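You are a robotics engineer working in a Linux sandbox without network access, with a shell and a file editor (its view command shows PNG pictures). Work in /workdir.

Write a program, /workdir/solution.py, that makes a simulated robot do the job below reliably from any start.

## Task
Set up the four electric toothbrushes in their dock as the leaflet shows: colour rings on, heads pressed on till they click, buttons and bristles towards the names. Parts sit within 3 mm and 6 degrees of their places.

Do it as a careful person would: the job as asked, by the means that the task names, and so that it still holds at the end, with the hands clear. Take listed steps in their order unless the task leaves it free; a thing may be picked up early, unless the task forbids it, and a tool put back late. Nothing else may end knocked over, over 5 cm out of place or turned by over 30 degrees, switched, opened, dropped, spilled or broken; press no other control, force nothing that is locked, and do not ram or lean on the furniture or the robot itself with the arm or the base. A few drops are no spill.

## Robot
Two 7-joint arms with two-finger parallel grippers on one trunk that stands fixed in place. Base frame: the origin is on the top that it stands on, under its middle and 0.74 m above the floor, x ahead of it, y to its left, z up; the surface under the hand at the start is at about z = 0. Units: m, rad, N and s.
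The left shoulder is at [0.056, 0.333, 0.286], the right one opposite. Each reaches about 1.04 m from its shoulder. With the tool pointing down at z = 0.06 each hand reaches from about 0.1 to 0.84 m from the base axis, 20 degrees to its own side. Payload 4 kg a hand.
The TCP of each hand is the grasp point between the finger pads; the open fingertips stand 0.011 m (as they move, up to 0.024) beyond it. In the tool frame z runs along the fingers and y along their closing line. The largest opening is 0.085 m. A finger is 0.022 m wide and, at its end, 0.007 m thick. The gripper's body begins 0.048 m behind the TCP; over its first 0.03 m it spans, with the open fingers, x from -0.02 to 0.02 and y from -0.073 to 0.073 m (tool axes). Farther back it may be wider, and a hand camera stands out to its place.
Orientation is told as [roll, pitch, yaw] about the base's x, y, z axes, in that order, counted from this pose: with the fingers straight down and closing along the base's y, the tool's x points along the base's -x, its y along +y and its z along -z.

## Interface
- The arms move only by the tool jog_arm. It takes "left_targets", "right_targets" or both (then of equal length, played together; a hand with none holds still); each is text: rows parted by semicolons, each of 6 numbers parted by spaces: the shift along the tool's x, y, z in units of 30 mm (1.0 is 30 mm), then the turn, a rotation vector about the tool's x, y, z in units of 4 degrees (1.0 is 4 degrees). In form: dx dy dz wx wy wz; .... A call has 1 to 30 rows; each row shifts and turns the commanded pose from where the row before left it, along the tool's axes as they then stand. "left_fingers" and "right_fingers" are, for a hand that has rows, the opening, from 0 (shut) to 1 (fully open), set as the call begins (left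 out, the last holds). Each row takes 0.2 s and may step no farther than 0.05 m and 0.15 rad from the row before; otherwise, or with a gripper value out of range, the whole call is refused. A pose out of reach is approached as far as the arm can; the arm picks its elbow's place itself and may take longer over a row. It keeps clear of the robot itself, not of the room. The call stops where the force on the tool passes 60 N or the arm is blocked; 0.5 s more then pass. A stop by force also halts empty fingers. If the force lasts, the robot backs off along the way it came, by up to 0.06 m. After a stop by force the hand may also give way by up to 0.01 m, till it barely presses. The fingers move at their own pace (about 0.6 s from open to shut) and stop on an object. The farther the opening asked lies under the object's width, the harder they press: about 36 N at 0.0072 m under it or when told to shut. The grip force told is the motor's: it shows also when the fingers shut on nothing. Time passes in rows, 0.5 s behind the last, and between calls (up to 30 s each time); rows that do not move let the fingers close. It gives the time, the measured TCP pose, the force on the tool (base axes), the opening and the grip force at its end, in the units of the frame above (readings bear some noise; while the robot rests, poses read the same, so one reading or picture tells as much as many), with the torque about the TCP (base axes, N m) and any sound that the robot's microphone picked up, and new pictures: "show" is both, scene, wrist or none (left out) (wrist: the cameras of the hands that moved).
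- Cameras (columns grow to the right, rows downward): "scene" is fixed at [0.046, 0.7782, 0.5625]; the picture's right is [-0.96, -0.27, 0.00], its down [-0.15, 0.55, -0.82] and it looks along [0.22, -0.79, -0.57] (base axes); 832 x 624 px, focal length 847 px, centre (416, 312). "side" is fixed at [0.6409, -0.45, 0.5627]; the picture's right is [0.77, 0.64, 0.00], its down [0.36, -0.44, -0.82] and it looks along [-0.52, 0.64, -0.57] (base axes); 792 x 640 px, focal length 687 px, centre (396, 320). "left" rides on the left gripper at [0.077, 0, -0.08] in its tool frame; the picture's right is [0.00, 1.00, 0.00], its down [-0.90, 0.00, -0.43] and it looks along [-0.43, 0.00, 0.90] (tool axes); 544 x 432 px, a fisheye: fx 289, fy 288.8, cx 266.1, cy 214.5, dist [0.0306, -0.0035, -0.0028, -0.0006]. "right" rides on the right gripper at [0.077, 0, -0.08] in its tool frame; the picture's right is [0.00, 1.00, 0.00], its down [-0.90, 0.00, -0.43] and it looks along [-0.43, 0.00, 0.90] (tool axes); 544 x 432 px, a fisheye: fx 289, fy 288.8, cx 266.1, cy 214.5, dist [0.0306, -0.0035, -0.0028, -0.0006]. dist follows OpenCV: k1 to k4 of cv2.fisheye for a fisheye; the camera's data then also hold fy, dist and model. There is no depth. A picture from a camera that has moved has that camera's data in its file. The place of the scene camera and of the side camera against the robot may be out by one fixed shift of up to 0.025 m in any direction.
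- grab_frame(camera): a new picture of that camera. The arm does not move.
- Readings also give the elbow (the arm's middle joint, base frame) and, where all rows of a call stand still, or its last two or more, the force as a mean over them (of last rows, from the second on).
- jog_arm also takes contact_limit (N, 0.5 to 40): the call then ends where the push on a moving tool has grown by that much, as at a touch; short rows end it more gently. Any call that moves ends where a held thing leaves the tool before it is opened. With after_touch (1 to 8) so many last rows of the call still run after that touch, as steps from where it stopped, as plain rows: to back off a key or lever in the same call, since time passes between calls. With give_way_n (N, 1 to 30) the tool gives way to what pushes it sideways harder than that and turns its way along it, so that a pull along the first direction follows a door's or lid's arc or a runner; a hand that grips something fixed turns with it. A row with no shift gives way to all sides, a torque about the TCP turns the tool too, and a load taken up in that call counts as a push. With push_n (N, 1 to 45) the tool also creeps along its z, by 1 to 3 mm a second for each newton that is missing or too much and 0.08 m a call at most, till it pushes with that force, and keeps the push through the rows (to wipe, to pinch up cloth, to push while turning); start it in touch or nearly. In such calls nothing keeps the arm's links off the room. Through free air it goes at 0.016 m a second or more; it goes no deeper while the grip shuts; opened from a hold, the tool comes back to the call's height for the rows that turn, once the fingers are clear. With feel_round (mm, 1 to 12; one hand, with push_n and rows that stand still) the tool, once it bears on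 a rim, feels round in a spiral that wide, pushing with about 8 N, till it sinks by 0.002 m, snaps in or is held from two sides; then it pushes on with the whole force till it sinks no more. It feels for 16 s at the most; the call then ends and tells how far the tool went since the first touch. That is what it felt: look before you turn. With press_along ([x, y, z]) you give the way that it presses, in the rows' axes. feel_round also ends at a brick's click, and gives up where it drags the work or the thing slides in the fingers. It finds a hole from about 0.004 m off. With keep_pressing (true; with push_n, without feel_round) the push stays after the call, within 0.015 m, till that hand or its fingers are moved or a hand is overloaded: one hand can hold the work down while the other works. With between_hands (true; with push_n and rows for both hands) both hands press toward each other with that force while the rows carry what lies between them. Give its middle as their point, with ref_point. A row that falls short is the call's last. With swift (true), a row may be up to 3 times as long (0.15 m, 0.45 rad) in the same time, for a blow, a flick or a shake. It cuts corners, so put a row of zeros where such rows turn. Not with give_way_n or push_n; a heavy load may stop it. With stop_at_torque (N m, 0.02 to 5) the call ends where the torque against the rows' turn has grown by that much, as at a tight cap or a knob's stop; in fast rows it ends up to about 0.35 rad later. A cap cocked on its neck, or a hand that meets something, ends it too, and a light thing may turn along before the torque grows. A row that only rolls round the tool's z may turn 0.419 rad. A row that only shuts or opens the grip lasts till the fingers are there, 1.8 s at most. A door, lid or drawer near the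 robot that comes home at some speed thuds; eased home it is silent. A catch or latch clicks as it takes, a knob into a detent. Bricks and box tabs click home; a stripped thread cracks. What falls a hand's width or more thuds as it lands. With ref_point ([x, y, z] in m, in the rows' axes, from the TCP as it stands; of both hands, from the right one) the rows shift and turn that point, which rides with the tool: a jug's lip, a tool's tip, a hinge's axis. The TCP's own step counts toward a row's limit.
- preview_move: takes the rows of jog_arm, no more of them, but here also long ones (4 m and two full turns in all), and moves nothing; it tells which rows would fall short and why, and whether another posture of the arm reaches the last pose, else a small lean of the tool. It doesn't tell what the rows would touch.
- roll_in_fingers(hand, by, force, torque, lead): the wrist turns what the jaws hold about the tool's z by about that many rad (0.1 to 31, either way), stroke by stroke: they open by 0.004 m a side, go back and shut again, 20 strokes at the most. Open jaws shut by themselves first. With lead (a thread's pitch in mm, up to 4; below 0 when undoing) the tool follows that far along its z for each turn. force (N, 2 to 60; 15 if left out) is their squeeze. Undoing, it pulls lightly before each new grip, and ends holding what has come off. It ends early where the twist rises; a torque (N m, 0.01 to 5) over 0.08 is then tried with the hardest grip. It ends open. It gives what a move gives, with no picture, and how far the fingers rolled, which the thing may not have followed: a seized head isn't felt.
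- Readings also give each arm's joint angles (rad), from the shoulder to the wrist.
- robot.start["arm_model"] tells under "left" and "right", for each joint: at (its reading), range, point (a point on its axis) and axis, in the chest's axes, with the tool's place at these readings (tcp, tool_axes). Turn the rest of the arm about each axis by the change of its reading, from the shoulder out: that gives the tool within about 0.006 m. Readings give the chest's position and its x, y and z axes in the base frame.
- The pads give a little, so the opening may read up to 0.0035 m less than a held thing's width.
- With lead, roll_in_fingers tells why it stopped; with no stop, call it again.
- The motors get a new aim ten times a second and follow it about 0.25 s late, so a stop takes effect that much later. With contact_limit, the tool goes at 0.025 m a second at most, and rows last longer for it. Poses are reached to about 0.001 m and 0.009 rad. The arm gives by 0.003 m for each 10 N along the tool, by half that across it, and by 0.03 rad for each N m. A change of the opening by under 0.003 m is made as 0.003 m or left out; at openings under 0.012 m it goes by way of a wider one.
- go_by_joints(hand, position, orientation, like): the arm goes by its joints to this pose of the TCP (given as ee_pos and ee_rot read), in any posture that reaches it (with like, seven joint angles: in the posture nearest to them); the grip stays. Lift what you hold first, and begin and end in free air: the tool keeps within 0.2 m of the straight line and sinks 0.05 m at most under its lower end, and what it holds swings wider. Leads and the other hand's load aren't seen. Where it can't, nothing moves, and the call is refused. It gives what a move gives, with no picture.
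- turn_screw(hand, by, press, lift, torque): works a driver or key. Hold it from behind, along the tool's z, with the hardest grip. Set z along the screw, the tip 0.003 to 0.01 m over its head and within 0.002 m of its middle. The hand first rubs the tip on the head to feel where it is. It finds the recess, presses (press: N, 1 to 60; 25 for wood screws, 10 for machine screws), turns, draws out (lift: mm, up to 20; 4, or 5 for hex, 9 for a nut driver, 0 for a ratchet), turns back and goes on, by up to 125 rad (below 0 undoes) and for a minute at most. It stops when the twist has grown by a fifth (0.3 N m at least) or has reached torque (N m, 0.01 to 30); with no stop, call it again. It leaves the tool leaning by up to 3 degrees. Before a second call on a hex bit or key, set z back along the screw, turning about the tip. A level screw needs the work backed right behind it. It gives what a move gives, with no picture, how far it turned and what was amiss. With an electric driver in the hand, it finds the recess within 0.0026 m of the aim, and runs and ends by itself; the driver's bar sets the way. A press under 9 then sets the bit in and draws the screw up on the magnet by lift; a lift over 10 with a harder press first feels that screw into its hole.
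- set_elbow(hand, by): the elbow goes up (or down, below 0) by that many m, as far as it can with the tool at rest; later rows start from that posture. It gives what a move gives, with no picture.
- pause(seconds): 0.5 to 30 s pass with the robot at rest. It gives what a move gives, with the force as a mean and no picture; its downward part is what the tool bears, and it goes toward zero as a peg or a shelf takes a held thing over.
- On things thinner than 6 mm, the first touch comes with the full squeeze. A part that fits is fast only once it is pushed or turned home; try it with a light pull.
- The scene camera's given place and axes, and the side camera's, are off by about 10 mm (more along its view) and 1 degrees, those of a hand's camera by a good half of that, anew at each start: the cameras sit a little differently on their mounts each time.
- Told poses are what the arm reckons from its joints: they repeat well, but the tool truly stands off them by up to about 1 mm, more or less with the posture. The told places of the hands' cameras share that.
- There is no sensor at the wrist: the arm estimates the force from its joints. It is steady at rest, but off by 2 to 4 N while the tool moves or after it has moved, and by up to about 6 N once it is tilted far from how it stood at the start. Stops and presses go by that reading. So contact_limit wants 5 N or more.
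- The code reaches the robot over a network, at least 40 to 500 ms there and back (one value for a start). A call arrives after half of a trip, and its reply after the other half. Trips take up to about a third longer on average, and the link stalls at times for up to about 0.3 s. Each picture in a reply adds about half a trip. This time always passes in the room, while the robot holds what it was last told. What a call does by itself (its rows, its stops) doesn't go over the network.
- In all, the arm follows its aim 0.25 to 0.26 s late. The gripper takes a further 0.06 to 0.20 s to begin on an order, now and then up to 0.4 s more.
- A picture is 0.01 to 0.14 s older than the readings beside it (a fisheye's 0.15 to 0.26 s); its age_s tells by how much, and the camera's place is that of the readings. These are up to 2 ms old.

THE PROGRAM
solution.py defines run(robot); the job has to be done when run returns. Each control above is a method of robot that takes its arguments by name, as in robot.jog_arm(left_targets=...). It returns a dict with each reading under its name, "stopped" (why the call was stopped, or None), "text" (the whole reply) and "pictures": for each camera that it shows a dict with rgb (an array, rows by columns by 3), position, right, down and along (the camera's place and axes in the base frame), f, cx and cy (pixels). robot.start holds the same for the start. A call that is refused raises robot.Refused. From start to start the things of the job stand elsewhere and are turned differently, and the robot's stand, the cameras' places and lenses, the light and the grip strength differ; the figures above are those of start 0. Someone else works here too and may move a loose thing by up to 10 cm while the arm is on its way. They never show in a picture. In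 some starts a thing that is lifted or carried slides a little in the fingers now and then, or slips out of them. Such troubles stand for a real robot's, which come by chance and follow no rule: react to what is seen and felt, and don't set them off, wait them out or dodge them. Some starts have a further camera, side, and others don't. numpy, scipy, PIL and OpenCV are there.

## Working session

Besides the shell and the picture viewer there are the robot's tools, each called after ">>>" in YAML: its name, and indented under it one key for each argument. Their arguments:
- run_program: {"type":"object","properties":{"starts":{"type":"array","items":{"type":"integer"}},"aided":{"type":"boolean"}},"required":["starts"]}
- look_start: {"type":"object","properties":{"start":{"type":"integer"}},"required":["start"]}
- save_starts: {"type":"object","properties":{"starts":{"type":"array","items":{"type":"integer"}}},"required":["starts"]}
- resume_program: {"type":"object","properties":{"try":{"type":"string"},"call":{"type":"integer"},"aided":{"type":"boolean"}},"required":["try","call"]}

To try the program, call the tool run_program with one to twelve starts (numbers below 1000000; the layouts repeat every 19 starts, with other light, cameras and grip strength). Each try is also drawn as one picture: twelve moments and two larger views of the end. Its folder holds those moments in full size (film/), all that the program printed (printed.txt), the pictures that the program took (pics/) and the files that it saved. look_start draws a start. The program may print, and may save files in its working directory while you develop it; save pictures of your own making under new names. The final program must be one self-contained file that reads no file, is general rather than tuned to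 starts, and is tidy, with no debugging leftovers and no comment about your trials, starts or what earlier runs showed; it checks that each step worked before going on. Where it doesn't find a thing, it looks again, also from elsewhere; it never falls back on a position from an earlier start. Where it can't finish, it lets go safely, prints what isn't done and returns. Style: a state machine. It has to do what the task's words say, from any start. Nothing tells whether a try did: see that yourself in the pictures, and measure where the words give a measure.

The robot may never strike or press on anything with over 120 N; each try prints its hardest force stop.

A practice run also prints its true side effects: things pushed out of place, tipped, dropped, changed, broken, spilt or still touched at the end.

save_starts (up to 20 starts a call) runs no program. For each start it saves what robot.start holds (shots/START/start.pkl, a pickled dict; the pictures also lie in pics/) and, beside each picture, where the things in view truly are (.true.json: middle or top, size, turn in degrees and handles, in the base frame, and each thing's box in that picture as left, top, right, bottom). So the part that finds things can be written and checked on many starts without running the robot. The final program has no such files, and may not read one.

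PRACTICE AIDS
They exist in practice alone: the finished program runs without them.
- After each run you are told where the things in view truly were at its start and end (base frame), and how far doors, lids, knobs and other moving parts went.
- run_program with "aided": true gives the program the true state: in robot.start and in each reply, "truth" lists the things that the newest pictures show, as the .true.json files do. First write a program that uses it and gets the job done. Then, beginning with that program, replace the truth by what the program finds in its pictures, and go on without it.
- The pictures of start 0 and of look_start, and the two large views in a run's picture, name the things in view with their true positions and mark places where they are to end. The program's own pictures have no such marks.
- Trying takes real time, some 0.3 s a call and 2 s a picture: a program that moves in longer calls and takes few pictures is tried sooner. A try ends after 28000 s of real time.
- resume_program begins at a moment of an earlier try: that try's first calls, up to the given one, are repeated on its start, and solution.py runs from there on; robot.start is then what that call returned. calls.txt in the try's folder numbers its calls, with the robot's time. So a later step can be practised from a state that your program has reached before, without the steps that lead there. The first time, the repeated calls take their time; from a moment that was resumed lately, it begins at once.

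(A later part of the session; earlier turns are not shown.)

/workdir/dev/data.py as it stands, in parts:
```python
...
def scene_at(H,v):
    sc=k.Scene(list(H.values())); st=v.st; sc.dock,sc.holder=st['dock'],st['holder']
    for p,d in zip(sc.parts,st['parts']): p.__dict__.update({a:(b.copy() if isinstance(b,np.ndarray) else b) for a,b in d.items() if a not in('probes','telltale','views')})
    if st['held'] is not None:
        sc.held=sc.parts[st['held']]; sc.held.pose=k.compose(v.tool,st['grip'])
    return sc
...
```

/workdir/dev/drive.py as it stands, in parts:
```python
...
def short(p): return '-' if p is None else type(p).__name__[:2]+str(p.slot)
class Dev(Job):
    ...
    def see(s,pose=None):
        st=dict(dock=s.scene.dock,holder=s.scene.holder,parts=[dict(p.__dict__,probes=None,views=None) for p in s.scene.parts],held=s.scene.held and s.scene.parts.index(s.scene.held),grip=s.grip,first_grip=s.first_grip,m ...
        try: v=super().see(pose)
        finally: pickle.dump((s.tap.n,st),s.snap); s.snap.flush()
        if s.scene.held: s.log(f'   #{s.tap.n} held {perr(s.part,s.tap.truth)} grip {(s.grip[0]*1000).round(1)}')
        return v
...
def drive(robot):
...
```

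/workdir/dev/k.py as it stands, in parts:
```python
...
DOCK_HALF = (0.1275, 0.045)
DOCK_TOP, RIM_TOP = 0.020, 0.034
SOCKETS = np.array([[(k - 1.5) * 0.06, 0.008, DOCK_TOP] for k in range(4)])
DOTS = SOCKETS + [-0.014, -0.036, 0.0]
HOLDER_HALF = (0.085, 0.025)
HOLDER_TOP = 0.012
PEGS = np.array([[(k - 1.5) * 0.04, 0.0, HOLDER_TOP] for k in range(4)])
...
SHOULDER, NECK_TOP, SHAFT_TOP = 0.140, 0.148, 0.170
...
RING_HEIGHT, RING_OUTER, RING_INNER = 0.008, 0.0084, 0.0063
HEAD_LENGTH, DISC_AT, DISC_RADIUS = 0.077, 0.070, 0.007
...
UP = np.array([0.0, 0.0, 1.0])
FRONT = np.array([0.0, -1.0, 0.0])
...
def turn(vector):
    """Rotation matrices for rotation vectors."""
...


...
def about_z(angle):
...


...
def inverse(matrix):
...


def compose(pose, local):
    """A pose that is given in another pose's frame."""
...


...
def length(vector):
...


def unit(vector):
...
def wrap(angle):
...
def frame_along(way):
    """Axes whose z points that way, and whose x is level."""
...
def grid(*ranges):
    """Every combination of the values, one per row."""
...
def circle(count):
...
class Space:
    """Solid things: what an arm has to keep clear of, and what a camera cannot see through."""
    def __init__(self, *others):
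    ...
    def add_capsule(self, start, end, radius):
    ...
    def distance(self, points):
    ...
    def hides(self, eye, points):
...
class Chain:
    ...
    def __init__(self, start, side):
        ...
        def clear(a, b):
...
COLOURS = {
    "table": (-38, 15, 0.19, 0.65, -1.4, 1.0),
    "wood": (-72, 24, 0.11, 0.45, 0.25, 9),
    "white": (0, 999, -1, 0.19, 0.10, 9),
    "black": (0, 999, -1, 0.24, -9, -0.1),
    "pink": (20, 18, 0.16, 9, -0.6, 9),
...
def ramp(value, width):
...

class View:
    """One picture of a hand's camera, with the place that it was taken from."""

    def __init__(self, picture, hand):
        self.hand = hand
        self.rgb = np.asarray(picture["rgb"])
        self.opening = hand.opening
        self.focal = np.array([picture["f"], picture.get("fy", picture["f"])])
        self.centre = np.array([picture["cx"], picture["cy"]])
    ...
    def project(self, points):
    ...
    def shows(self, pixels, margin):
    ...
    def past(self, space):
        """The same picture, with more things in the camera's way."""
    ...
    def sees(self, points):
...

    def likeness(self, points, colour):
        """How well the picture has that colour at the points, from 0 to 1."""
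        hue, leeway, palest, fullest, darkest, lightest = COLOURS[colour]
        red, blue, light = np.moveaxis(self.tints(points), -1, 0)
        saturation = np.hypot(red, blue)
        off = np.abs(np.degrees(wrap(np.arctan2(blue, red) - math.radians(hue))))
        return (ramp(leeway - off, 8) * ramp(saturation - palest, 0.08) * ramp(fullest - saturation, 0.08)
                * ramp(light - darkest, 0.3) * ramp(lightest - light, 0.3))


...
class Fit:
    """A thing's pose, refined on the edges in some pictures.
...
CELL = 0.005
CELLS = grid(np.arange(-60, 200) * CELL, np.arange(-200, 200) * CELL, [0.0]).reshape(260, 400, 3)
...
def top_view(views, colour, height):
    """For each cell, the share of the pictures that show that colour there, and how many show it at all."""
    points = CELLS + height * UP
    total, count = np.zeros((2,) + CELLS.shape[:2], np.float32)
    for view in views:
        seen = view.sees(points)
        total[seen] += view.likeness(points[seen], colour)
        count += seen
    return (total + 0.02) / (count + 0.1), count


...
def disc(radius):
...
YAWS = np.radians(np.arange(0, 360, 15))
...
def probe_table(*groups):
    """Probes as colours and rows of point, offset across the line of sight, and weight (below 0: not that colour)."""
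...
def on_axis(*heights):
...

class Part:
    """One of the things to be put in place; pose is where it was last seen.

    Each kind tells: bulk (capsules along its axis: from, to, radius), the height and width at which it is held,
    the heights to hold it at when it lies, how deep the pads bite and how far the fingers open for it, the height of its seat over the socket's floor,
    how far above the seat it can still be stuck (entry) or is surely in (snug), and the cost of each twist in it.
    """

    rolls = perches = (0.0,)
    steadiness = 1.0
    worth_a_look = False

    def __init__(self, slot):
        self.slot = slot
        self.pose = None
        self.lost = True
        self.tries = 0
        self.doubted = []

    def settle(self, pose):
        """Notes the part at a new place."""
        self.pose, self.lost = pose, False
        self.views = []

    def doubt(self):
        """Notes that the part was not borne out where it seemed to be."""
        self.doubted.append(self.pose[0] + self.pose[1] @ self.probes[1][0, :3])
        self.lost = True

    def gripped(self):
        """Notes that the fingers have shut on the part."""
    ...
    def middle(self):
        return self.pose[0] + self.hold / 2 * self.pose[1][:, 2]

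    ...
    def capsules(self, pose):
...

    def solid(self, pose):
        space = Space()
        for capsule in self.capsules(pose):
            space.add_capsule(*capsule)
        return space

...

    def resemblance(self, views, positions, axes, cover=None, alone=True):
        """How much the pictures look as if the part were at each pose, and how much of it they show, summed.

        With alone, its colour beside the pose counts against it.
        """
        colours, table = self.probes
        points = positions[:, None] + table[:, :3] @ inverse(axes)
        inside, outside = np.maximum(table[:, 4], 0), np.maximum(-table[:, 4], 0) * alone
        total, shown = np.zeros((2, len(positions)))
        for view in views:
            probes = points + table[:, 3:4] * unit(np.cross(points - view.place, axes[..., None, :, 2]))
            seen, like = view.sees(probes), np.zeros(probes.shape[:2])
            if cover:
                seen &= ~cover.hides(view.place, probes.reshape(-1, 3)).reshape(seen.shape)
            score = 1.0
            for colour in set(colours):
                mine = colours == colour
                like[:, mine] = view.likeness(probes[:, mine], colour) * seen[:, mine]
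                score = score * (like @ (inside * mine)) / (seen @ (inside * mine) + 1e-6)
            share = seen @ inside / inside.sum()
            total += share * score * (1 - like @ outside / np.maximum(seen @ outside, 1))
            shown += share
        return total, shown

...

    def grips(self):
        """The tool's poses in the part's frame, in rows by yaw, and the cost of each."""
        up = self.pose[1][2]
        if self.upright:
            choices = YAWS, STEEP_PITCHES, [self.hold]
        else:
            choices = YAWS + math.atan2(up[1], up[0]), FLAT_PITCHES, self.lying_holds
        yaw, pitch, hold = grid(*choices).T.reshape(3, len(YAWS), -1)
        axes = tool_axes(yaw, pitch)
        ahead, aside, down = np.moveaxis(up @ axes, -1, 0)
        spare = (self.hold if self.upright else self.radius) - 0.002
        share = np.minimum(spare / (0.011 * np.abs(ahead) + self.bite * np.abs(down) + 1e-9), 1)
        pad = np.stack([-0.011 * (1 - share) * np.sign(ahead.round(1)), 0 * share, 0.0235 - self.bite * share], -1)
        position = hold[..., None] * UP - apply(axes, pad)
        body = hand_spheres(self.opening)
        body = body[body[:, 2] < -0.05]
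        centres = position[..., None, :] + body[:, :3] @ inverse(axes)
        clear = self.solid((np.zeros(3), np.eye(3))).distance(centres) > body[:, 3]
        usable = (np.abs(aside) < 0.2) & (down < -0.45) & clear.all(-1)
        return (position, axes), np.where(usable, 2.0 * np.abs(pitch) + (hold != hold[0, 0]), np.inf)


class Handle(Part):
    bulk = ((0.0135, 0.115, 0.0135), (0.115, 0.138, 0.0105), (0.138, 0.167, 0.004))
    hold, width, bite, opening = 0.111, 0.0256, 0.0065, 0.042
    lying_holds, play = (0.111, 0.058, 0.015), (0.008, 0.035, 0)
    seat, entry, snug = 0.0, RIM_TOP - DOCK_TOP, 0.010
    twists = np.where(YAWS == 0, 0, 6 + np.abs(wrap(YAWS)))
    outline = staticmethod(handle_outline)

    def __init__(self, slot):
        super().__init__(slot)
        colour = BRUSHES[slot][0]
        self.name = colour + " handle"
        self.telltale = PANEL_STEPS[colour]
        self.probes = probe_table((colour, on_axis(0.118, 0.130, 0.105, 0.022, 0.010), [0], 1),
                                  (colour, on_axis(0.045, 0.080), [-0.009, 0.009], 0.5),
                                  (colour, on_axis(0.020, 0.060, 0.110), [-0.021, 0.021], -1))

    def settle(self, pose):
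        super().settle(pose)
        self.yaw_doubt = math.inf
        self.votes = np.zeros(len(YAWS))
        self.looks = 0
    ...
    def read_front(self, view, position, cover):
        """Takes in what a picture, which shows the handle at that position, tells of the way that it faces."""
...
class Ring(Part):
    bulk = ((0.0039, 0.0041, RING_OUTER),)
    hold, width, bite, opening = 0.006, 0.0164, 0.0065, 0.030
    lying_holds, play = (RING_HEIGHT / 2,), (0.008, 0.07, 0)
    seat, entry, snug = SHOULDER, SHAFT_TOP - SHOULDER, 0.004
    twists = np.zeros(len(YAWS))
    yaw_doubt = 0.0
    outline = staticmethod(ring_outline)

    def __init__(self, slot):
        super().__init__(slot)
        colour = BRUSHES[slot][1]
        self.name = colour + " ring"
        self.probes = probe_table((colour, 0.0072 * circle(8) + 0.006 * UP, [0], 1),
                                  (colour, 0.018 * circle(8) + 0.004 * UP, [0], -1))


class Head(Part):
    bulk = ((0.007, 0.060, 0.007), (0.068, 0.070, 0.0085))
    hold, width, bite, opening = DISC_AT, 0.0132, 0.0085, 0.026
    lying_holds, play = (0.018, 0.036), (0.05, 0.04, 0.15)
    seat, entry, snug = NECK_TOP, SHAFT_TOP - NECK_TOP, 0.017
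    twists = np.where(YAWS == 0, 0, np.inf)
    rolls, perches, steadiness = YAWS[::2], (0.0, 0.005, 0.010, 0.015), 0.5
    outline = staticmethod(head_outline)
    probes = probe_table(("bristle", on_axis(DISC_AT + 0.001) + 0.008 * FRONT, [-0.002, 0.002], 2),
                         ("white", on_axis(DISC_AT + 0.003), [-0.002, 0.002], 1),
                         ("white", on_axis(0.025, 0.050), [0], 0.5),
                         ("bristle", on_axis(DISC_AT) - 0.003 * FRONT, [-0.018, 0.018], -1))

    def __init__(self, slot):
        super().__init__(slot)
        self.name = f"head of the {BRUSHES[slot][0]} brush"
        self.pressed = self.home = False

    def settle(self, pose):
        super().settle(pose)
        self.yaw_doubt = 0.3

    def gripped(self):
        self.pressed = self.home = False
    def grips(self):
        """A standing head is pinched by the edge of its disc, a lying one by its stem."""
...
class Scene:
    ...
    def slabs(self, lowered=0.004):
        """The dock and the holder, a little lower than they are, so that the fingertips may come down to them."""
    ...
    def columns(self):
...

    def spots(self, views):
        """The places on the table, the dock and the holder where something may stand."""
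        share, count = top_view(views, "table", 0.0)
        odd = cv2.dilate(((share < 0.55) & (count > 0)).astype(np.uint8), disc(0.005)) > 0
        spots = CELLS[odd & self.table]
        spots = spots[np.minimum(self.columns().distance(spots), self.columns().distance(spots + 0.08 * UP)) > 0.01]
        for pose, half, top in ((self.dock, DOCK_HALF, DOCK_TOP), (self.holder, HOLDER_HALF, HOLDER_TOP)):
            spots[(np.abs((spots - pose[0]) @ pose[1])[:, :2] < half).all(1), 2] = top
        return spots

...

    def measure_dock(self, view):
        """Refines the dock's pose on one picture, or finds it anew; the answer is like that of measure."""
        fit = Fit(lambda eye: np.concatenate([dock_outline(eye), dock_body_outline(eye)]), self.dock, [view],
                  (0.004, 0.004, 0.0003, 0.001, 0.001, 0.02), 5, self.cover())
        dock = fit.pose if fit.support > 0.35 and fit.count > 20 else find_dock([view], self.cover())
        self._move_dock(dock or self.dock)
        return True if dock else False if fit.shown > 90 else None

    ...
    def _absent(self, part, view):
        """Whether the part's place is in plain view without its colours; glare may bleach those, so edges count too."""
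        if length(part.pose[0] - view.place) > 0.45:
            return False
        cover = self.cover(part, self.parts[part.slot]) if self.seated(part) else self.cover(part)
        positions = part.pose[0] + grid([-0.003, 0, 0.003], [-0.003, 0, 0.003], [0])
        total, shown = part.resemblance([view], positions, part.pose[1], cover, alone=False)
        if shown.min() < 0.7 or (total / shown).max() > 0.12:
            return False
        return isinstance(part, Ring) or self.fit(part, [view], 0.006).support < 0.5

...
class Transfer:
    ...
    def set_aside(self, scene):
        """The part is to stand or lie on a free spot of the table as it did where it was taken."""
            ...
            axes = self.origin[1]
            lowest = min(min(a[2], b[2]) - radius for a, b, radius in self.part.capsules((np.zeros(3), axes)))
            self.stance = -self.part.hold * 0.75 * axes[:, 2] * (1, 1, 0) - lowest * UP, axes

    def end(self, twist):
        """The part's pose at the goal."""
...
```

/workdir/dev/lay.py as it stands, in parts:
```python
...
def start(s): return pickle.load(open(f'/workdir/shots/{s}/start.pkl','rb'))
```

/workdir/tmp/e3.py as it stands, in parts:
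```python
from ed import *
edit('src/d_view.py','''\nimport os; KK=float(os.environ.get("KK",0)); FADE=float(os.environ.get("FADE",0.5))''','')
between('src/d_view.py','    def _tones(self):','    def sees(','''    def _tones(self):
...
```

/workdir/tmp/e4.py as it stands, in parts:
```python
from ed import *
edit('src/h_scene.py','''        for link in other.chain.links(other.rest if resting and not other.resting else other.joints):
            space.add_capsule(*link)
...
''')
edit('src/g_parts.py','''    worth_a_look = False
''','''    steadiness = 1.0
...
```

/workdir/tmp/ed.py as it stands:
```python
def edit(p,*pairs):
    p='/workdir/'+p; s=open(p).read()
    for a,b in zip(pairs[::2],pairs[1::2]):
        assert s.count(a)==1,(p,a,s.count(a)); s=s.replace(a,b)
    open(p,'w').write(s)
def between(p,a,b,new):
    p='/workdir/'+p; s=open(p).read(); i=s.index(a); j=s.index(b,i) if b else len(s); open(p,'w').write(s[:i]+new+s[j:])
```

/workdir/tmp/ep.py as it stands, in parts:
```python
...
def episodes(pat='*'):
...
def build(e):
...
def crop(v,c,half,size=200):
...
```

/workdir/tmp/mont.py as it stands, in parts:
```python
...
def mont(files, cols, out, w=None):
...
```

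View /workdir/tmp/a.png

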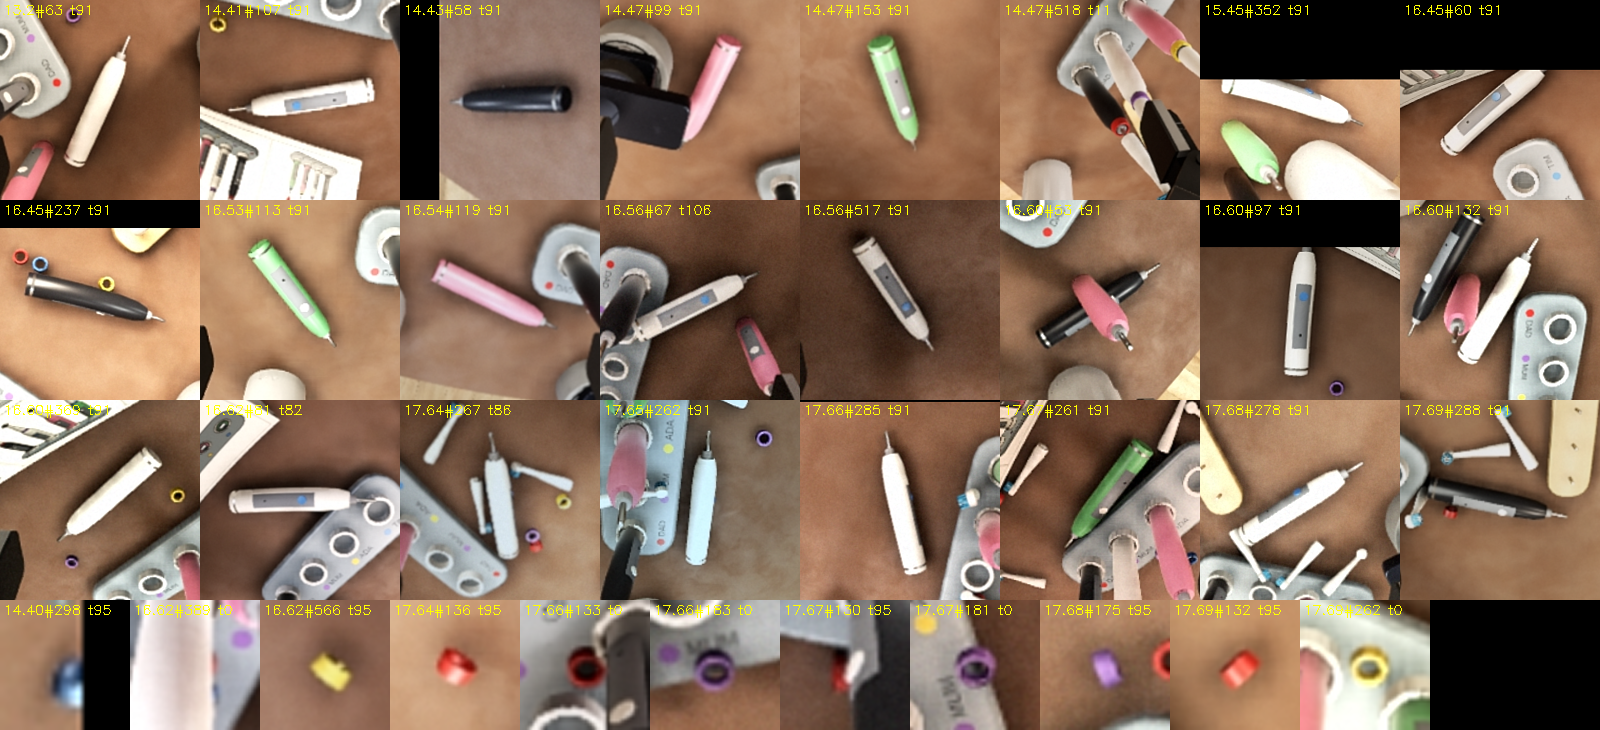

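```bash
cd /workdir/tmp; export OPENBLAS_NUM_THREADS=1; cat > y4.py <<'E'
"""search benchmark on episodes: y4.py lo hi [pattern] [v]"""
from ep import *
import time
lo,hi=int(sys.argv[1]),int(sys.argv[2]); pat=sys.argv[3] if len(sys.argv)>3 else '*'; ims=[]; tot=np.zeros((3,3),int); T=0
for e in episodes(pat):
    if not lo<=e['i']<hi: continue
    sc,p,W=build(e); t=e['t']; c=np.array(t['centre']); last=p.pose; o=f"{e['tag']} {drive.short(p)} z{c[2]*1000:.0f} t{t['tilt']}"; bad=False
    vis=lambda v:(v.past(sc.cover(p,sc.parts[p.slot])).sees(c[None]+0.008*UP)[0] and length(v.place-c)<0.6)
    first=next((j for j,v in enumerate(W) if vis(v)),None)
    if first is None: continue
    oc=sc._candidates; rec=[]
    def cand(*a):
        r=oc(*a); rec.extend(r); return r
    sc._candidates=cand
    for j in range(first,min(len(W),first+3)):
        rec.clear(); p.lost=True; p.pose=last; p.doubted=[]; t0=time.time(); s=sc.locate(p,W[:j+1],sc.spots(W[:j+1])); T=max(T,time.time()-t0)
        if p.lost: o+=' | LOST'; tot[j-first,1]+=1; bad=True; continue
        mid=p.pose[0]+p.pose[1][:,2]*[0.085,0.004,0.0385][e['i']//4]
        cs=[np.array(x['centre']) for v in W[j:j+1]+W for x in v.truth if x['name']==t['name'] and abs(x['tilt']-t['tilt'])<45]; d=min((mid-x for x in cs),key=length)*1000
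        ok=length(d)<8 and (t['tilt']%180<30)==p.upright; tot[j-first,0 if ok else 2]+=1; bad|=(not ok) or s<0.36
        o+=f" | {'' if ok else 'X'}{d.round().astype(int)} t{np.degrees(math.acos(min(1,p.pose[1][2,2]))):.0f} s{s:.2f}"
    if bad or len(sys.argv)>4: print(o.replace('0.','.'),flush=True)
    if not p.lost and (bad or 45<t['tilt']<135):
        v=min([v for v in W[:j+1] if vis(v)],key=lambda v:length(v.place-c)); im,to=crop(v,c,[0.12,0.03,0.06][e['i']//4])
        for q in to(p.pose[0]+p.outline((v.place-p.pose[0])@p.pose[1])[:,:3]@p.pose[1].T): cv2.circle(im,tuple(np.clip(q,-9,999).round().astype(int).tolist()),1,(0,255,0),-1)
        cv2.putText(im,e['tag'],(3,14),0,0.45,(0,0,255) if bad else (0,255,255),1); ims.append(im)
print('ok/lost/wrong by views',tot.tolist(),f'slowest {T:.1f}s')
if ims: mont(ims,8,'a.png')
E
python y4.py 0 12 | tail -1
cat > e1.py <<'E'
from ed import *
between('src/g_parts.py','class Part:','    def __init__(self, slot):','''class Part:
    """One of the things to be put in place; pose is where it was last seen.

    Each kind of part tells:
      bulk                  capsules along its axis (from, to, radius)
      span, balance         its length, and the height of its centre of mass
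      hold, lying_holds     the heights at which it is taken when it stands and when it lies
      width, opening, bite  its width there, how far the fingers open for it, and how deep their pads bite
      play                  how far it may swing in the fingers, about each of its axes
      seat                  the height of its seat over the socket's floor
      entry, snug           how far above the seat it can still be stuck, and how far above it is surely in
      perches               the heights above the seat at which it may come to rest
      twists                the cost of each of the YAWS as a twist in the seat
      rolls                 the turns about its axis that look different
      steadiness            the odds that it stands on its own foot
      outline, probes       its edges, and its colours as it stands and as it lies
    """

    rolls = perches = (0.0,)
    steadiness = 1.0
    worth_a_look = False

''')
edit('src/g_parts.py',
'self.doubted.append(self.pose[0] + self.pose[1] @ self.probes[1][0, :3])','self.doubted.append(self.middle)',
'return self.pose[0] + self.hold / 2 * self.pose[1][:, 2]','return self.pose[0] + self.balance * self.pose[1][:, 2]')
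between('src/g_parts.py','    def resemblance(','    def grips(self):\n        """The tool','''    def resemblance(self, views, positions, axes, upright, cover=None, alone=True):
        """How much the pictures look as if the part were at each pose, and how much of it they show, summed.

        With alone, the same shade of its colour beside the pose counts against it.
        """
        colours, table = self.probes if upright else self.lying_probes
        points = positions[:, None] + table[:, :3] @ inverse(axes)
        inside, outside = np.maximum(table[:, 4], 0), np.maximum(-table[:, 4], 0) * alone
        total, shown = np.zeros((2, len(positions)))
        for view in views:
            probes = points + table[:, 3:4] * unit(np.cross(points - view.place, axes[..., None, :, 2]))
            seen, tints, like = view.sees(probes), view.tints(probes), np.zeros(probes.shape[:2])
            if cover:
                seen &= ~cover.hides(view.place, probes.reshape(-1, 3)).reshape(seen.shape)
            score = 1.0
            for colour in set(colours):
                mine = colours == colour
                like[:, mine] = likeness(tints[:, mine], colour) * seen[:, mine]
                score = score * (like @ (inside * mine)) / (seen @ (inside * mine) + 1e-6)
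            spill = like @ outside / np.maximum(seen @ outside, 1)
            if not upright:
                shade = (like * tints[..., 2]) @ inside / (like @ inside + 1e-6)
                same = ramp(0.2 - np.abs(tints[..., 2] - shade[:, None]), 0.2)
                spill = 1.6 * (like * same) @ outside / np.maximum(seen @ outside, 1)
            share = seen @ inside / inside.sum()
            total += share * score * np.maximum(1 - spill, 0)
            shown += share
        return total, shown

''')
edit('src/g_parts.py',
'''    hold, width, bite, opening = 0.111, 0.0256, 0.0065, 0.042
''','''    span, balance = SHAFT_TOP, 0.069
    hold, width, bite, opening = 0.111, 0.0256, 0.0065, 0.042
''',
'''                                  (colour, on_axis(0.020, 0.060, 0.110), [-0.021, 0.021], -1))
''','''                                  (colour, on_axis(0.020, 0.060, 0.110), [-0.021, 0.021], -1))
        self.lying_probes = probe_table((colour, on_axis(0.022, 0.116, 0.012, 0.126), [-0.004, 0.004], 1),
                                        (colour, on_axis(0.045, 0.069, 0.093), [-0.009, 0.009], 0.5),
                                        (colour, on_axis(0.020, 0.053, 0.085, 0.118), [-0.023, 0.023], -1),
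                                        (colour, on_axis(-0.014, 0.152), [-0.008, 0.008], -1))
''',
'''    hold, width, bite, opening = 0.006, 0.0164, 0.0065, 0.030
''','''    span, balance = RING_HEIGHT, RING_HEIGHT / 2
    hold, width, bite, opening = 0.006, 0.0164, 0.0065, 0.030
''',
'''        self.probes = probe_table((colour, 0.0072 * circle(8) + 0.006 * UP, [0], 1),
                                  (colour, 0.018 * circle(8) + 0.004 * UP, [0], -1))
''','''        self.probes = probe_table((colour, 0.0072 * circle(8) + 0.006 * UP, [0], 1),
                                  (colour, 0.018 * circle(8) + 0.004 * UP, [0], -1))
        self.lying_probes = probe_table((colour, 0.0072 * circle(8) + 0.004 * UP, [0], 1),
                                        (colour, on_axis(0.004), [-0.016, 0.016], -1),
                                        (colour, on_axis(-0.010, 0.018), [-0.004, 0.004], -1))
''',
'''    hold, width, bite, opening = DISC_AT, 0.0132, 0.0085, 0.026
''','''    span, balance = HEAD_LENGTH, HEAD_LENGTH / 2
    hold, width, bite, opening = DISC_AT, 0.0132, 0.0085, 0.026
''',
'''                         ("bristle", on_axis(DISC_AT) - 0.003 * FRONT, [-0.018, 0.018], -1))
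''','''                         ("bristle", on_axis(DISC_AT) - 0.003 * FRONT, [-0.018, 0.018], -1))
    lying_probes = probe_table(("white", on_axis(0.020, 0.057, 0.011, 0.029, 0.038, 0.048), [0], 1),
                               ("white", on_axis(0.010, 0.029, 0.048, 0.067), [-0.013, 0.013], -1),
                               ("white", on_axis(-0.009, 0.086), [0], -1))
''')
between('src/d_view.py','    def likeness(self, points, colour):',None,'')
edit('src/d_view.py','''class View:''','''def likeness(tints, colour):
    """How well each tint matches the colour, from 0 to 1."""
    hue, leeway, palest, fullest, darkest, lightest = COLOURS[colour]
    red, blue, light = np.moveaxis(tints, -1, 0)
    saturation = np.hypot(red, blue)
    off = np.abs(np.degrees(wrap(np.arctan2(blue, red) - math.radians(hue))))
    return (ramp(leeway - off, 8) * ramp(saturation - palest, 0.08) * ramp(fullest - saturation, 0.08)
            * ramp(light - darkest, 0.3) * ramp(lightest - light, 0.3))


class View:''')
edit('src/f_find.py','view.likeness(points[seen], colour)','likeness(view.tints(points[seen]), colour)')
between('src/h_scene.py','    def spots(self, views):','    def measure_dock(','''    def ground(self, points):
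        """The height of the table, the holder, the dock or a socket's rim under each point."""
        height = np.zeros(points.shape[:-1])
        blocks = [(self.holder, HOLDER_HALF, 0.018, HOLDER_TOP), (self.dock, DOCK_HALF, 0.027, DOCK_TOP)]
        blocks += [(compose(self.dock, (socket, np.eye(3))), (0.0186, 0.0186), 0.0186, RIM_TOP) for socket in SOCKETS]
        for (position, axes), half, corner, top in blocks:
            beyond = np.abs((points - position) @ axes[:, :2]) - half + corner
            height[length(np.maximum(beyond, 0)) < corner] = top
        return height

    def laid(self, part, middles, yaws):
        """The poses in which the part lies on its two highest supports, with its middle over each point."""
        ways = about_z(yaws)[..., 0]
        steps = np.append(np.linspace(-1, -0.1, 6) * part.balance, np.linspace(0.1, 1, 6) * (part.span - part.balance))
        radii = np.interp(steps + part.balance, np.array(part.bulk)[:, :2].ravel(), np.repeat(np.array(part.bulk)[:, 2], 2))
        lift = self.ground(middles[:, None] + steps[:, None] * ways[:, None]) + radii
        behind, ahead = grid(np.arange(6), np.arange(6, 12)).T
        slope = (lift[:, ahead] - lift[:, behind]) / (steps[ahead] - steps[behind])
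        height = lift[:, behind] - slope * steps[behind]
        best = np.arange(len(ways)), (height - 1e-3 * np.abs(slope)).argmax(1)
        axes = frame_along(unit(ways + np.outer(slope[best].clip(-0.5, 0.5), UP)))
        return np.column_stack([middles[:, :2], height[best]]) - part.balance * axes[..., 2], axes

    def spots(self, views):
        """The places on the table, the dock and the holder where something may be."""
        share, count = top_view(views, "table", 0.0)
        odd = cv2.dilate(((share < 0.55) & (count > 0)).astype(np.uint8), disc(0.005)) > 0
        spots = CELLS[odd & self.table]
        spots = spots[np.minimum(self.columns().distance(spots), self.columns().distance(spots + 0.04 * UP)) > 0.005]
        return spots + np.outer(self.ground(spots), UP)

    def locate(self, part, views, spots):
        """Looks for a lost part in the seats made for it, on the table, on the dock and on the holder.

        Tells how sure the find is, from 0 to 1.
        """
        last, found = part.pose, []
        for odds, seen, positions, axes in self._haunts(part, views, spots):
            found += [(odds * sureness, pose) for sureness, pose in self._candidates(part, seen, positions, axes)]
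            sureness, pose = max(found, key=lambda candidate: candidate[0], default=(0, None))
            if sureness > 0.45:
                break
        if sureness > 0.12:
            part.settle(pose)
            part.views = views[-3:]
        else:
            part.pose, part.lost = last, True
        return sureness

    def _haunts(self, part, views, spots):
        """Where the part may be, the likeliest first: the odds, the pictures as they count there, and the poses."""
        def every(places, stances):
            return np.repeat(places, len(stances), 0), np.tile(stances, (len(places), 1, 1))

        fallen, handle = part.pose is not None, self.parts[part.slot]
        seen = [view.past(self.cover(part, handle)) for view in views]
        if isinstance(part, Head):
            yield 1, seen, *every(compose(self.holder, (PEGS, np.eye(3)))[0], self.holder[1] @ about_z([0, math.pi]))
        if fallen and part is handle:
            sockets = compose(self.dock, (SOCKETS, np.eye(3)))[0]
            yield 1, seen, *every(sockets, [self.dock[1]])
            yield 0.9, seen, *every(sockets + 0.001 * UP, turn(0.18 * circle(12)) @ self.dock[1])
        elif fallen and not handle.lost:
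            tops, axes = compose(handle.pose, (on_axis(*part.perches) + part.seat * UP, np.eye(3)))
            yield 1, seen, *every(tops, axes @ about_z(part.rolls))
        clutter = self.slabs(0.001)
        dots = Space()
        for dot in compose(self.dock, (DOTS, np.eye(3)))[0]:
            dots.add_capsule(dot, dot + 0.001 * UP, 0.005)
        for odds, level, cover in ((1, spots[:, 2] == 0, clutter), (0.5, spots[:, 2] > 0, dots)):
            seen = [view.past(Space(self.cover(part), cover)) for view in views]
            yield odds * part.steadiness, seen, *every(spots[level], about_z(part.rolls))
        if fallen:
            seen = [view.past(Space(self.cover(part), dots, self.slabs(0.008))) for view in views]
            index, yaws = grid(np.arange(len(spots)), np.radians(np.arange(0, 180, 10))).T
            positions, axes = self.laid(part, spots[index.astype(int)], yaws)
            colours, table = part.lying_probes
            ends = positions[:, None] + table[[0, 2], :3] @ inverse(axes)
            like = sum(likeness(view.tints(ends), colours[0]) * view.sees(ends) for view in seen).max(1)
            yield 1, seen, positions[like > 0.4], axes[like > 0.4]

    def _candidates(self, part, views, positions, axes):
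        """The likeliest of the poses, refined, each with how sure it is (0 to 1)."""
        def score(positions, axes):
            total, shown = part.resemblance(views, positions, axes, upright)
            return total / (shown + 0.15 * len(views) + 0.1)

        if not len(positions):
            return []
        upright, middles = axes[0, 2, 2] > 0.9, positions + part.balance * axes[..., 2]
        trust = 0.6 ** sum(length(middles - place) < 0.03 for place in part.doubted) * np.ones(len(middles))
        scores = trust * np.concatenate([score(positions[i:i + 5000], axes[i:i + 5000])
                                         for i in range(0, len(positions), 5000)])
        nearby = grid(*[np.arange(-2, 3) * CELL / 4] * 2, [0.0])
        found = []
        while len(found) < 3 and scores.max() > 0.08:
            best = scores.argmax()
            finer = score(positions[best] + nearby, axes[best])
            part.settle((positions[best] + nearby[finer > 0.95 * finer.max()].mean(0), axes[best]))
            fit = self.fit(part, views, 0.006)
            found.append((trust[best] * finer.max() * fit.support, fit.pose))
            scores[length((middles - middles[best])[:, :2]) < 0.025] = 0
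        return found

    def fit(self, part, views, doubt):
        """The part's pose where it rests, as the pictures' edges tell it."""
        roll = 1e-4 if isinstance(part, Handle) else max(part.yaw_doubt, 1e-4)
        reach = np.clip(250 * doubt / min(length(view.place - part.middle) for view in views), 2, 10)
        cover = Space(self.cover(part), self.columns())
        if not part.upright:
            return self._fit_lying(part, views, doubt, roll, reach, cover)
        rise = 0.003 if isinstance(part, Head) and part.pose[0][2] > SHOULDER else 0.0005
        lean = 0.003 if part.plumb else 0.05
        return Fit(part.outline, part.pose, views, (doubt, doubt, rise, lean, lean, roll), reach, cover, pivot=part.middle)

    def _fit_lying(self, part, views, doubt, roll, reach, cover):
        """Tries a lying part either way round, slid along and rolled; pictures from several sides may also tell
        that it leans on something else than the furniture."""
        def attempt(pose, rise):
            spread = (doubt, rise, doubt, rise / part.balance, 0.4 * doubt / part.balance + 0.03, roll)
            return Fit(part.outline, pose, views, spread, reach, cover, frame_along(pose[1][:, 2]),
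                       pose[0] + part.balance * pose[1][:, 2])

        way = part.pose[1][:, 2]
        slides, flips = grid(np.array([0, -0.08, 0.08]) * part.span, [0, math.pi]).T
        poses = self.laid(part, part.middle + np.outer(slides, way), math.atan2(way[1], way[0]) + flips)
        rises = 0.001 + 0.15 * np.abs(poses[0][:, 2] + part.balance * poses[1][:, 2, 2] - part.radius)
        best = max((attempt((position, axes @ about_z(roll_)), rise) for position, axes, rise in zip(*poses, rises)
                    for roll_ in part.rolls[::3]), key=lambda fit: fit.strength)
        if len(views) > 1:
            free = max((attempt(pose, 0.008) for pose in (part.pose, best.pose)), key=lambda fit: fit.strength)
            if free.strength > 1.2 * best.strength and part.lowest(free.pose) > -0.002:
                return free
        return best

    def measure(self, part, view, doubt=0.006, stays=False):
        """Refines the part's pose, or with stays only its turn; tells whether the picture bore the part out.

        The answer is None where the picture shows too little of it to tell.
        """
        views = [view] if part.upright else part.views[-2:] + [view]
        fit = self.fit(part, views, doubt)
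        newest = fit.agrees[len(fit.agrees) - len(fit.edges[-1].points):]
        if newest.sum() < max(20, 0.35 * len(newest)):
            return False if len(newest) > 40 else None
        part.views = views
        if not stays:
            part.pose = fit.pose
        if isinstance(part, Handle) and part.upright:
            part.read_front(view, fit.pose[0], self.cover(part))
        elif isinstance(part, Head) and part.upright:
            part.yaw_doubt = max(fit.doubt[5], 0.06)
        return True

''')
edit('src/h_scene.py','part.resemblance([view], positions, part.pose[1], cover, alone=False)','part.resemblance([view], positions, part.pose[1], part.upright, cover, alone=False)',
'''            lowest = min(min(a[2], b[2]) - radius for a, b, radius in self.part.capsules((np.zeros(3), axes)))
            self.stance = -self.part.hold * 0.75 * axes[:, 2] * (1, 1, 0) - lowest * UP, axes''','''            lowest = self.part.lowest((np.zeros(3), axes))
            self.stance = -self.part.balance * axes[:, 2] * (1, 1, 0) - lowest * UP, axes''')
edit('src/g_parts.py','''    def solid(self, pose):''','''    def lowest(self, pose):
        return min(min(start[2], end[2]) - radius for start, end, radius in self.capsules(pose))

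    def solid(self, pose):''')
E
python e1.py; cd ..; cat src/*.py > dev/k.py; cd tmp; sed -i 's/probes=None,views=None/probes=None,lying_probes=None,views=None/' ../dev/drive.py; sed -i "s/if a not in('probes','telltale','views')/if a not in('probes','lying_probes','telltale','views')/" ../dev/data.py;  python y4.py 8 12
```

```text
ok/lost/wrong by views [[70, 1, 38], [68, 3, 26], [45, 2, 16]] slowest 1.9s
14.42#280 He0 z7 t93 | X[-163 -131    1] t89 s.67 | [ 1 -2  1] t88 s.57 | [ 0 -2  1] t87 s.72
14.47#433 He0 z221 t9 | X[  -6 -245  -42] t88 s.52 | X[ 311 -277  -42] t89 s.46 | X[ 311 -277  -42] t89 s.42
14.47#553 He2 z221 t10 | X[  30   48 -185] t87 s.41 | X[  41   21 -180] t96 s.45 | X[  -9   33 -183] t98 s.38
14.47#610 He3 z7 t90 | X[-2 18  1] t88 s.47 | [4 1 0] t89 s.48 | [3 2 1] t91 s.59
16.51#516 He2 z7 t90 | X[-11  -7   1] t88 s.54 | [-1  1  0] t89 s.59
17.64#210 He2 z7 t90 | [ 3  0 -1] t108 s.74 | X[-4 -7  0] t88 s.60 | [-1 -1  0] t89 s.61
17.64#232 He3 z7 t90 | X[-39  81  17] t105 s.41 | [ 1 -2  1] t87 s.57 | [-1  0  0] t89 s.55
17.65#194 He2 z18 t72 | X[ 2 11  1] t89 s.57 | [ 3 -2  1] t72 s.68 | [ 2 -2  1] t71 s.66
17.65#216 He3 z7 t93 | X[33 61 -9] t90 s.54 | [ 3 -1  1] t74 s.75 | [ 3 -1  0] t74 s.69
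17.66#106 He0 z7 t90 | X[11 -1 18] t65 s.51 | X[-239 -211    1] t89 s.41 | X[ 8  0 16] t86 s.37
17.66#155 He1 z30 t82 | X[-7 48  3] t100 s.52 | [2 0 1] t83 s.53 | [ 1 -1  0] t86 s.52
17.66#235 He3 z7 t93 | X[ 6  5 20] t74 s.41 | [-2 -1  1] t89 s.56 | [-1 -1  1] t90 s.49
17.67#104 He0 z7 t90 | X[ -76 -191   24] t105 s.34 | [ 1 -2  1] t89 s.65 | [ 1 -2  0] t91 s.68
17.68#107 He0 z18 t71 | X[-74  99  10] t83 s.51 | [2 0 1] t71 s.72 | [3 0 1] t72 s.72
ok/lost/wrong by views [[17, 0, 13], [26, 0, 4], [25, 0, 3]] slowest 7.0s
```

```bash
cd /workdir/tmp; export OPENBLAS_NUM_THREADS=1; python - <<'E'
s=open('y4.py').read()
i=s.index("    if not p.lost and (bad or"); j=s.index("print('ok/lost")
s=s[:i]+s[j:]
s=s.replace("""    if bad or len""","""        if (not ok) or (len(sys.argv)>5 and j==first+1 and not p.upright):
            v=min(W[:j+1],key=lambda v:length(v.place-p.middle)+(0 if v.sees(p.middle[None]+0.01*UP)[0] else 1)); im,to=crop(v,p.middle,[0.12,0.04,0.06][e['i']//4])
            for q in to(p.pose[0]+p.outline((v.place-p.pose[0])@p.pose[1])[:,:3]@p.pose[1].T): cv2.circle(im,tuple(np.clip(q,-9,999).round().astype(int).tolist()),0,(0,255,0),-1)
            cv2.putText(im,e['tag']+f' {j} s{s:.2f}',(3,14),0,0.45,(0,255,255) if ok else (0,0,255),1); ims.append(im)
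    if bad or len""").replace("if bad or len(sys.argv)>4:","if (bad and len(sys.argv)<5) or sys.argv[4:5]==['v']:")
open('y4.py','w').write(s)
E
python y4.py 8 12 '*' q
```

```text
ok/lost/wrong by views [[17, 0, 13], [26, 0, 4], [25, 0, 3]] slowest 6.8s
```

View /workdir/tmp/a.png

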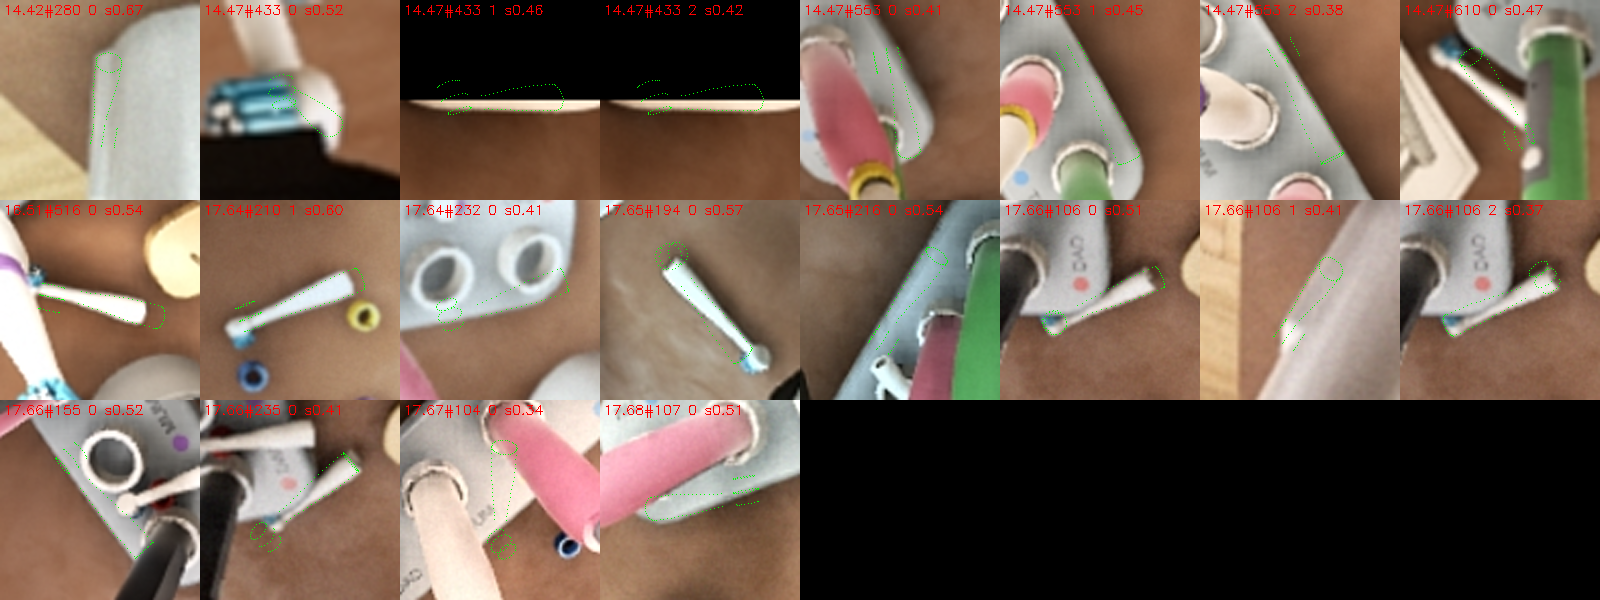

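```bash
cd /workdir/tmp; export OPENBLAS_NUM_THREADS=1; cat > e1.py <<'E'
from ed import *
between('src/g_parts.py','            score = 1.0\n            for colour in set(colours):','            share = seen @ inside','''            score = 1.0
            for colour in set(colours):
                mine = colours == colour
                like[:, mine] = likeness(tints[:, mine], colour)
                score = score * ((like * seen) @ (inside * mine)) / (seen @ (inside * mine) + 1e-6)
            spill = (like * seen) @ outside / np.maximum(seen @ outside, 1)
            if not upright:
                shade = (like * seen * tints[..., 2]) @ inside / ((like * seen) @ inside + 1e-6)
                same = like * ramp(0.2 - np.abs(tints[..., 2] - shade[:, None]), 0.2)
                spill = 1.6 * np.where(view.shows(view.project(probes), 1), same, 1) @ outside / max(outside.sum(), 1)
''')
E
python e1.py; cd ..; cat src/*.py > dev/k.py; cd tmp; python y4.py 8 12
```

```text
14.47#433 He0 z221 t9 | X[  -6 -245  -42] t88 s.52 | X[-66 129 -12] t71 s.35 | X[-62 132 -11] t115 s.26
14.47#553 He2 z221 t10 | X[189 -59 -42] t90 s.40 | X[  49   52 -187] t84 s.25 | X[-77 131 -30] t86 s.27
16.51#516 He2 z7 t90 | X[-11  -7   1] t88 s.54 | [-1  1  0] t88 s.56
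17.64#210 He2 z7 t90 | [ 3  0 -1] t108 s.74 | X[-4 -7  0] t88 s.60 | [-1 -1  0] t89 s.61
17.65#194 He2 z18 t72 | X[ 2 11  1] t89 s.57 | [ 3 -2  1] t72 s.68 | [ 2 -2  1] t71 s.66
17.66#106 He0 z7 t90 | X[ 9  1 19] t92 s.42 | X[ 2 -1 18] t98 s.42 | X[181 164  18] t86 s.37
17.66#235 He3 z7 t93 | X[-12 -10   1] t89 s.56 | [-2 -1  1] t88 s.57 | [-1 -1  2] t90 s.49
17.68#153 He1 z7 t90 | X[-7 -5  1] t89 s.67 | [-2  1  1] t90 s.73 | [-2  1  1] t90 s.74
ok/lost/wrong by views [[23, 0, 7], [26, 0, 4], [25, 0, 3]] slowest 7.2s
```

```bash
cd /workdir/tmp; export OPENBLAS_NUM_THREADS=1; sed -i 's/0,(0,255,0),-1)$/0,(0,160,0),-1)/' y4.py; python y4.py 8 12 '*' q all
```

```text
ok/lost/wrong by views [[23, 0, 7], [26, 0, 4], [25, 0, 3]] slowest 7.6s
```

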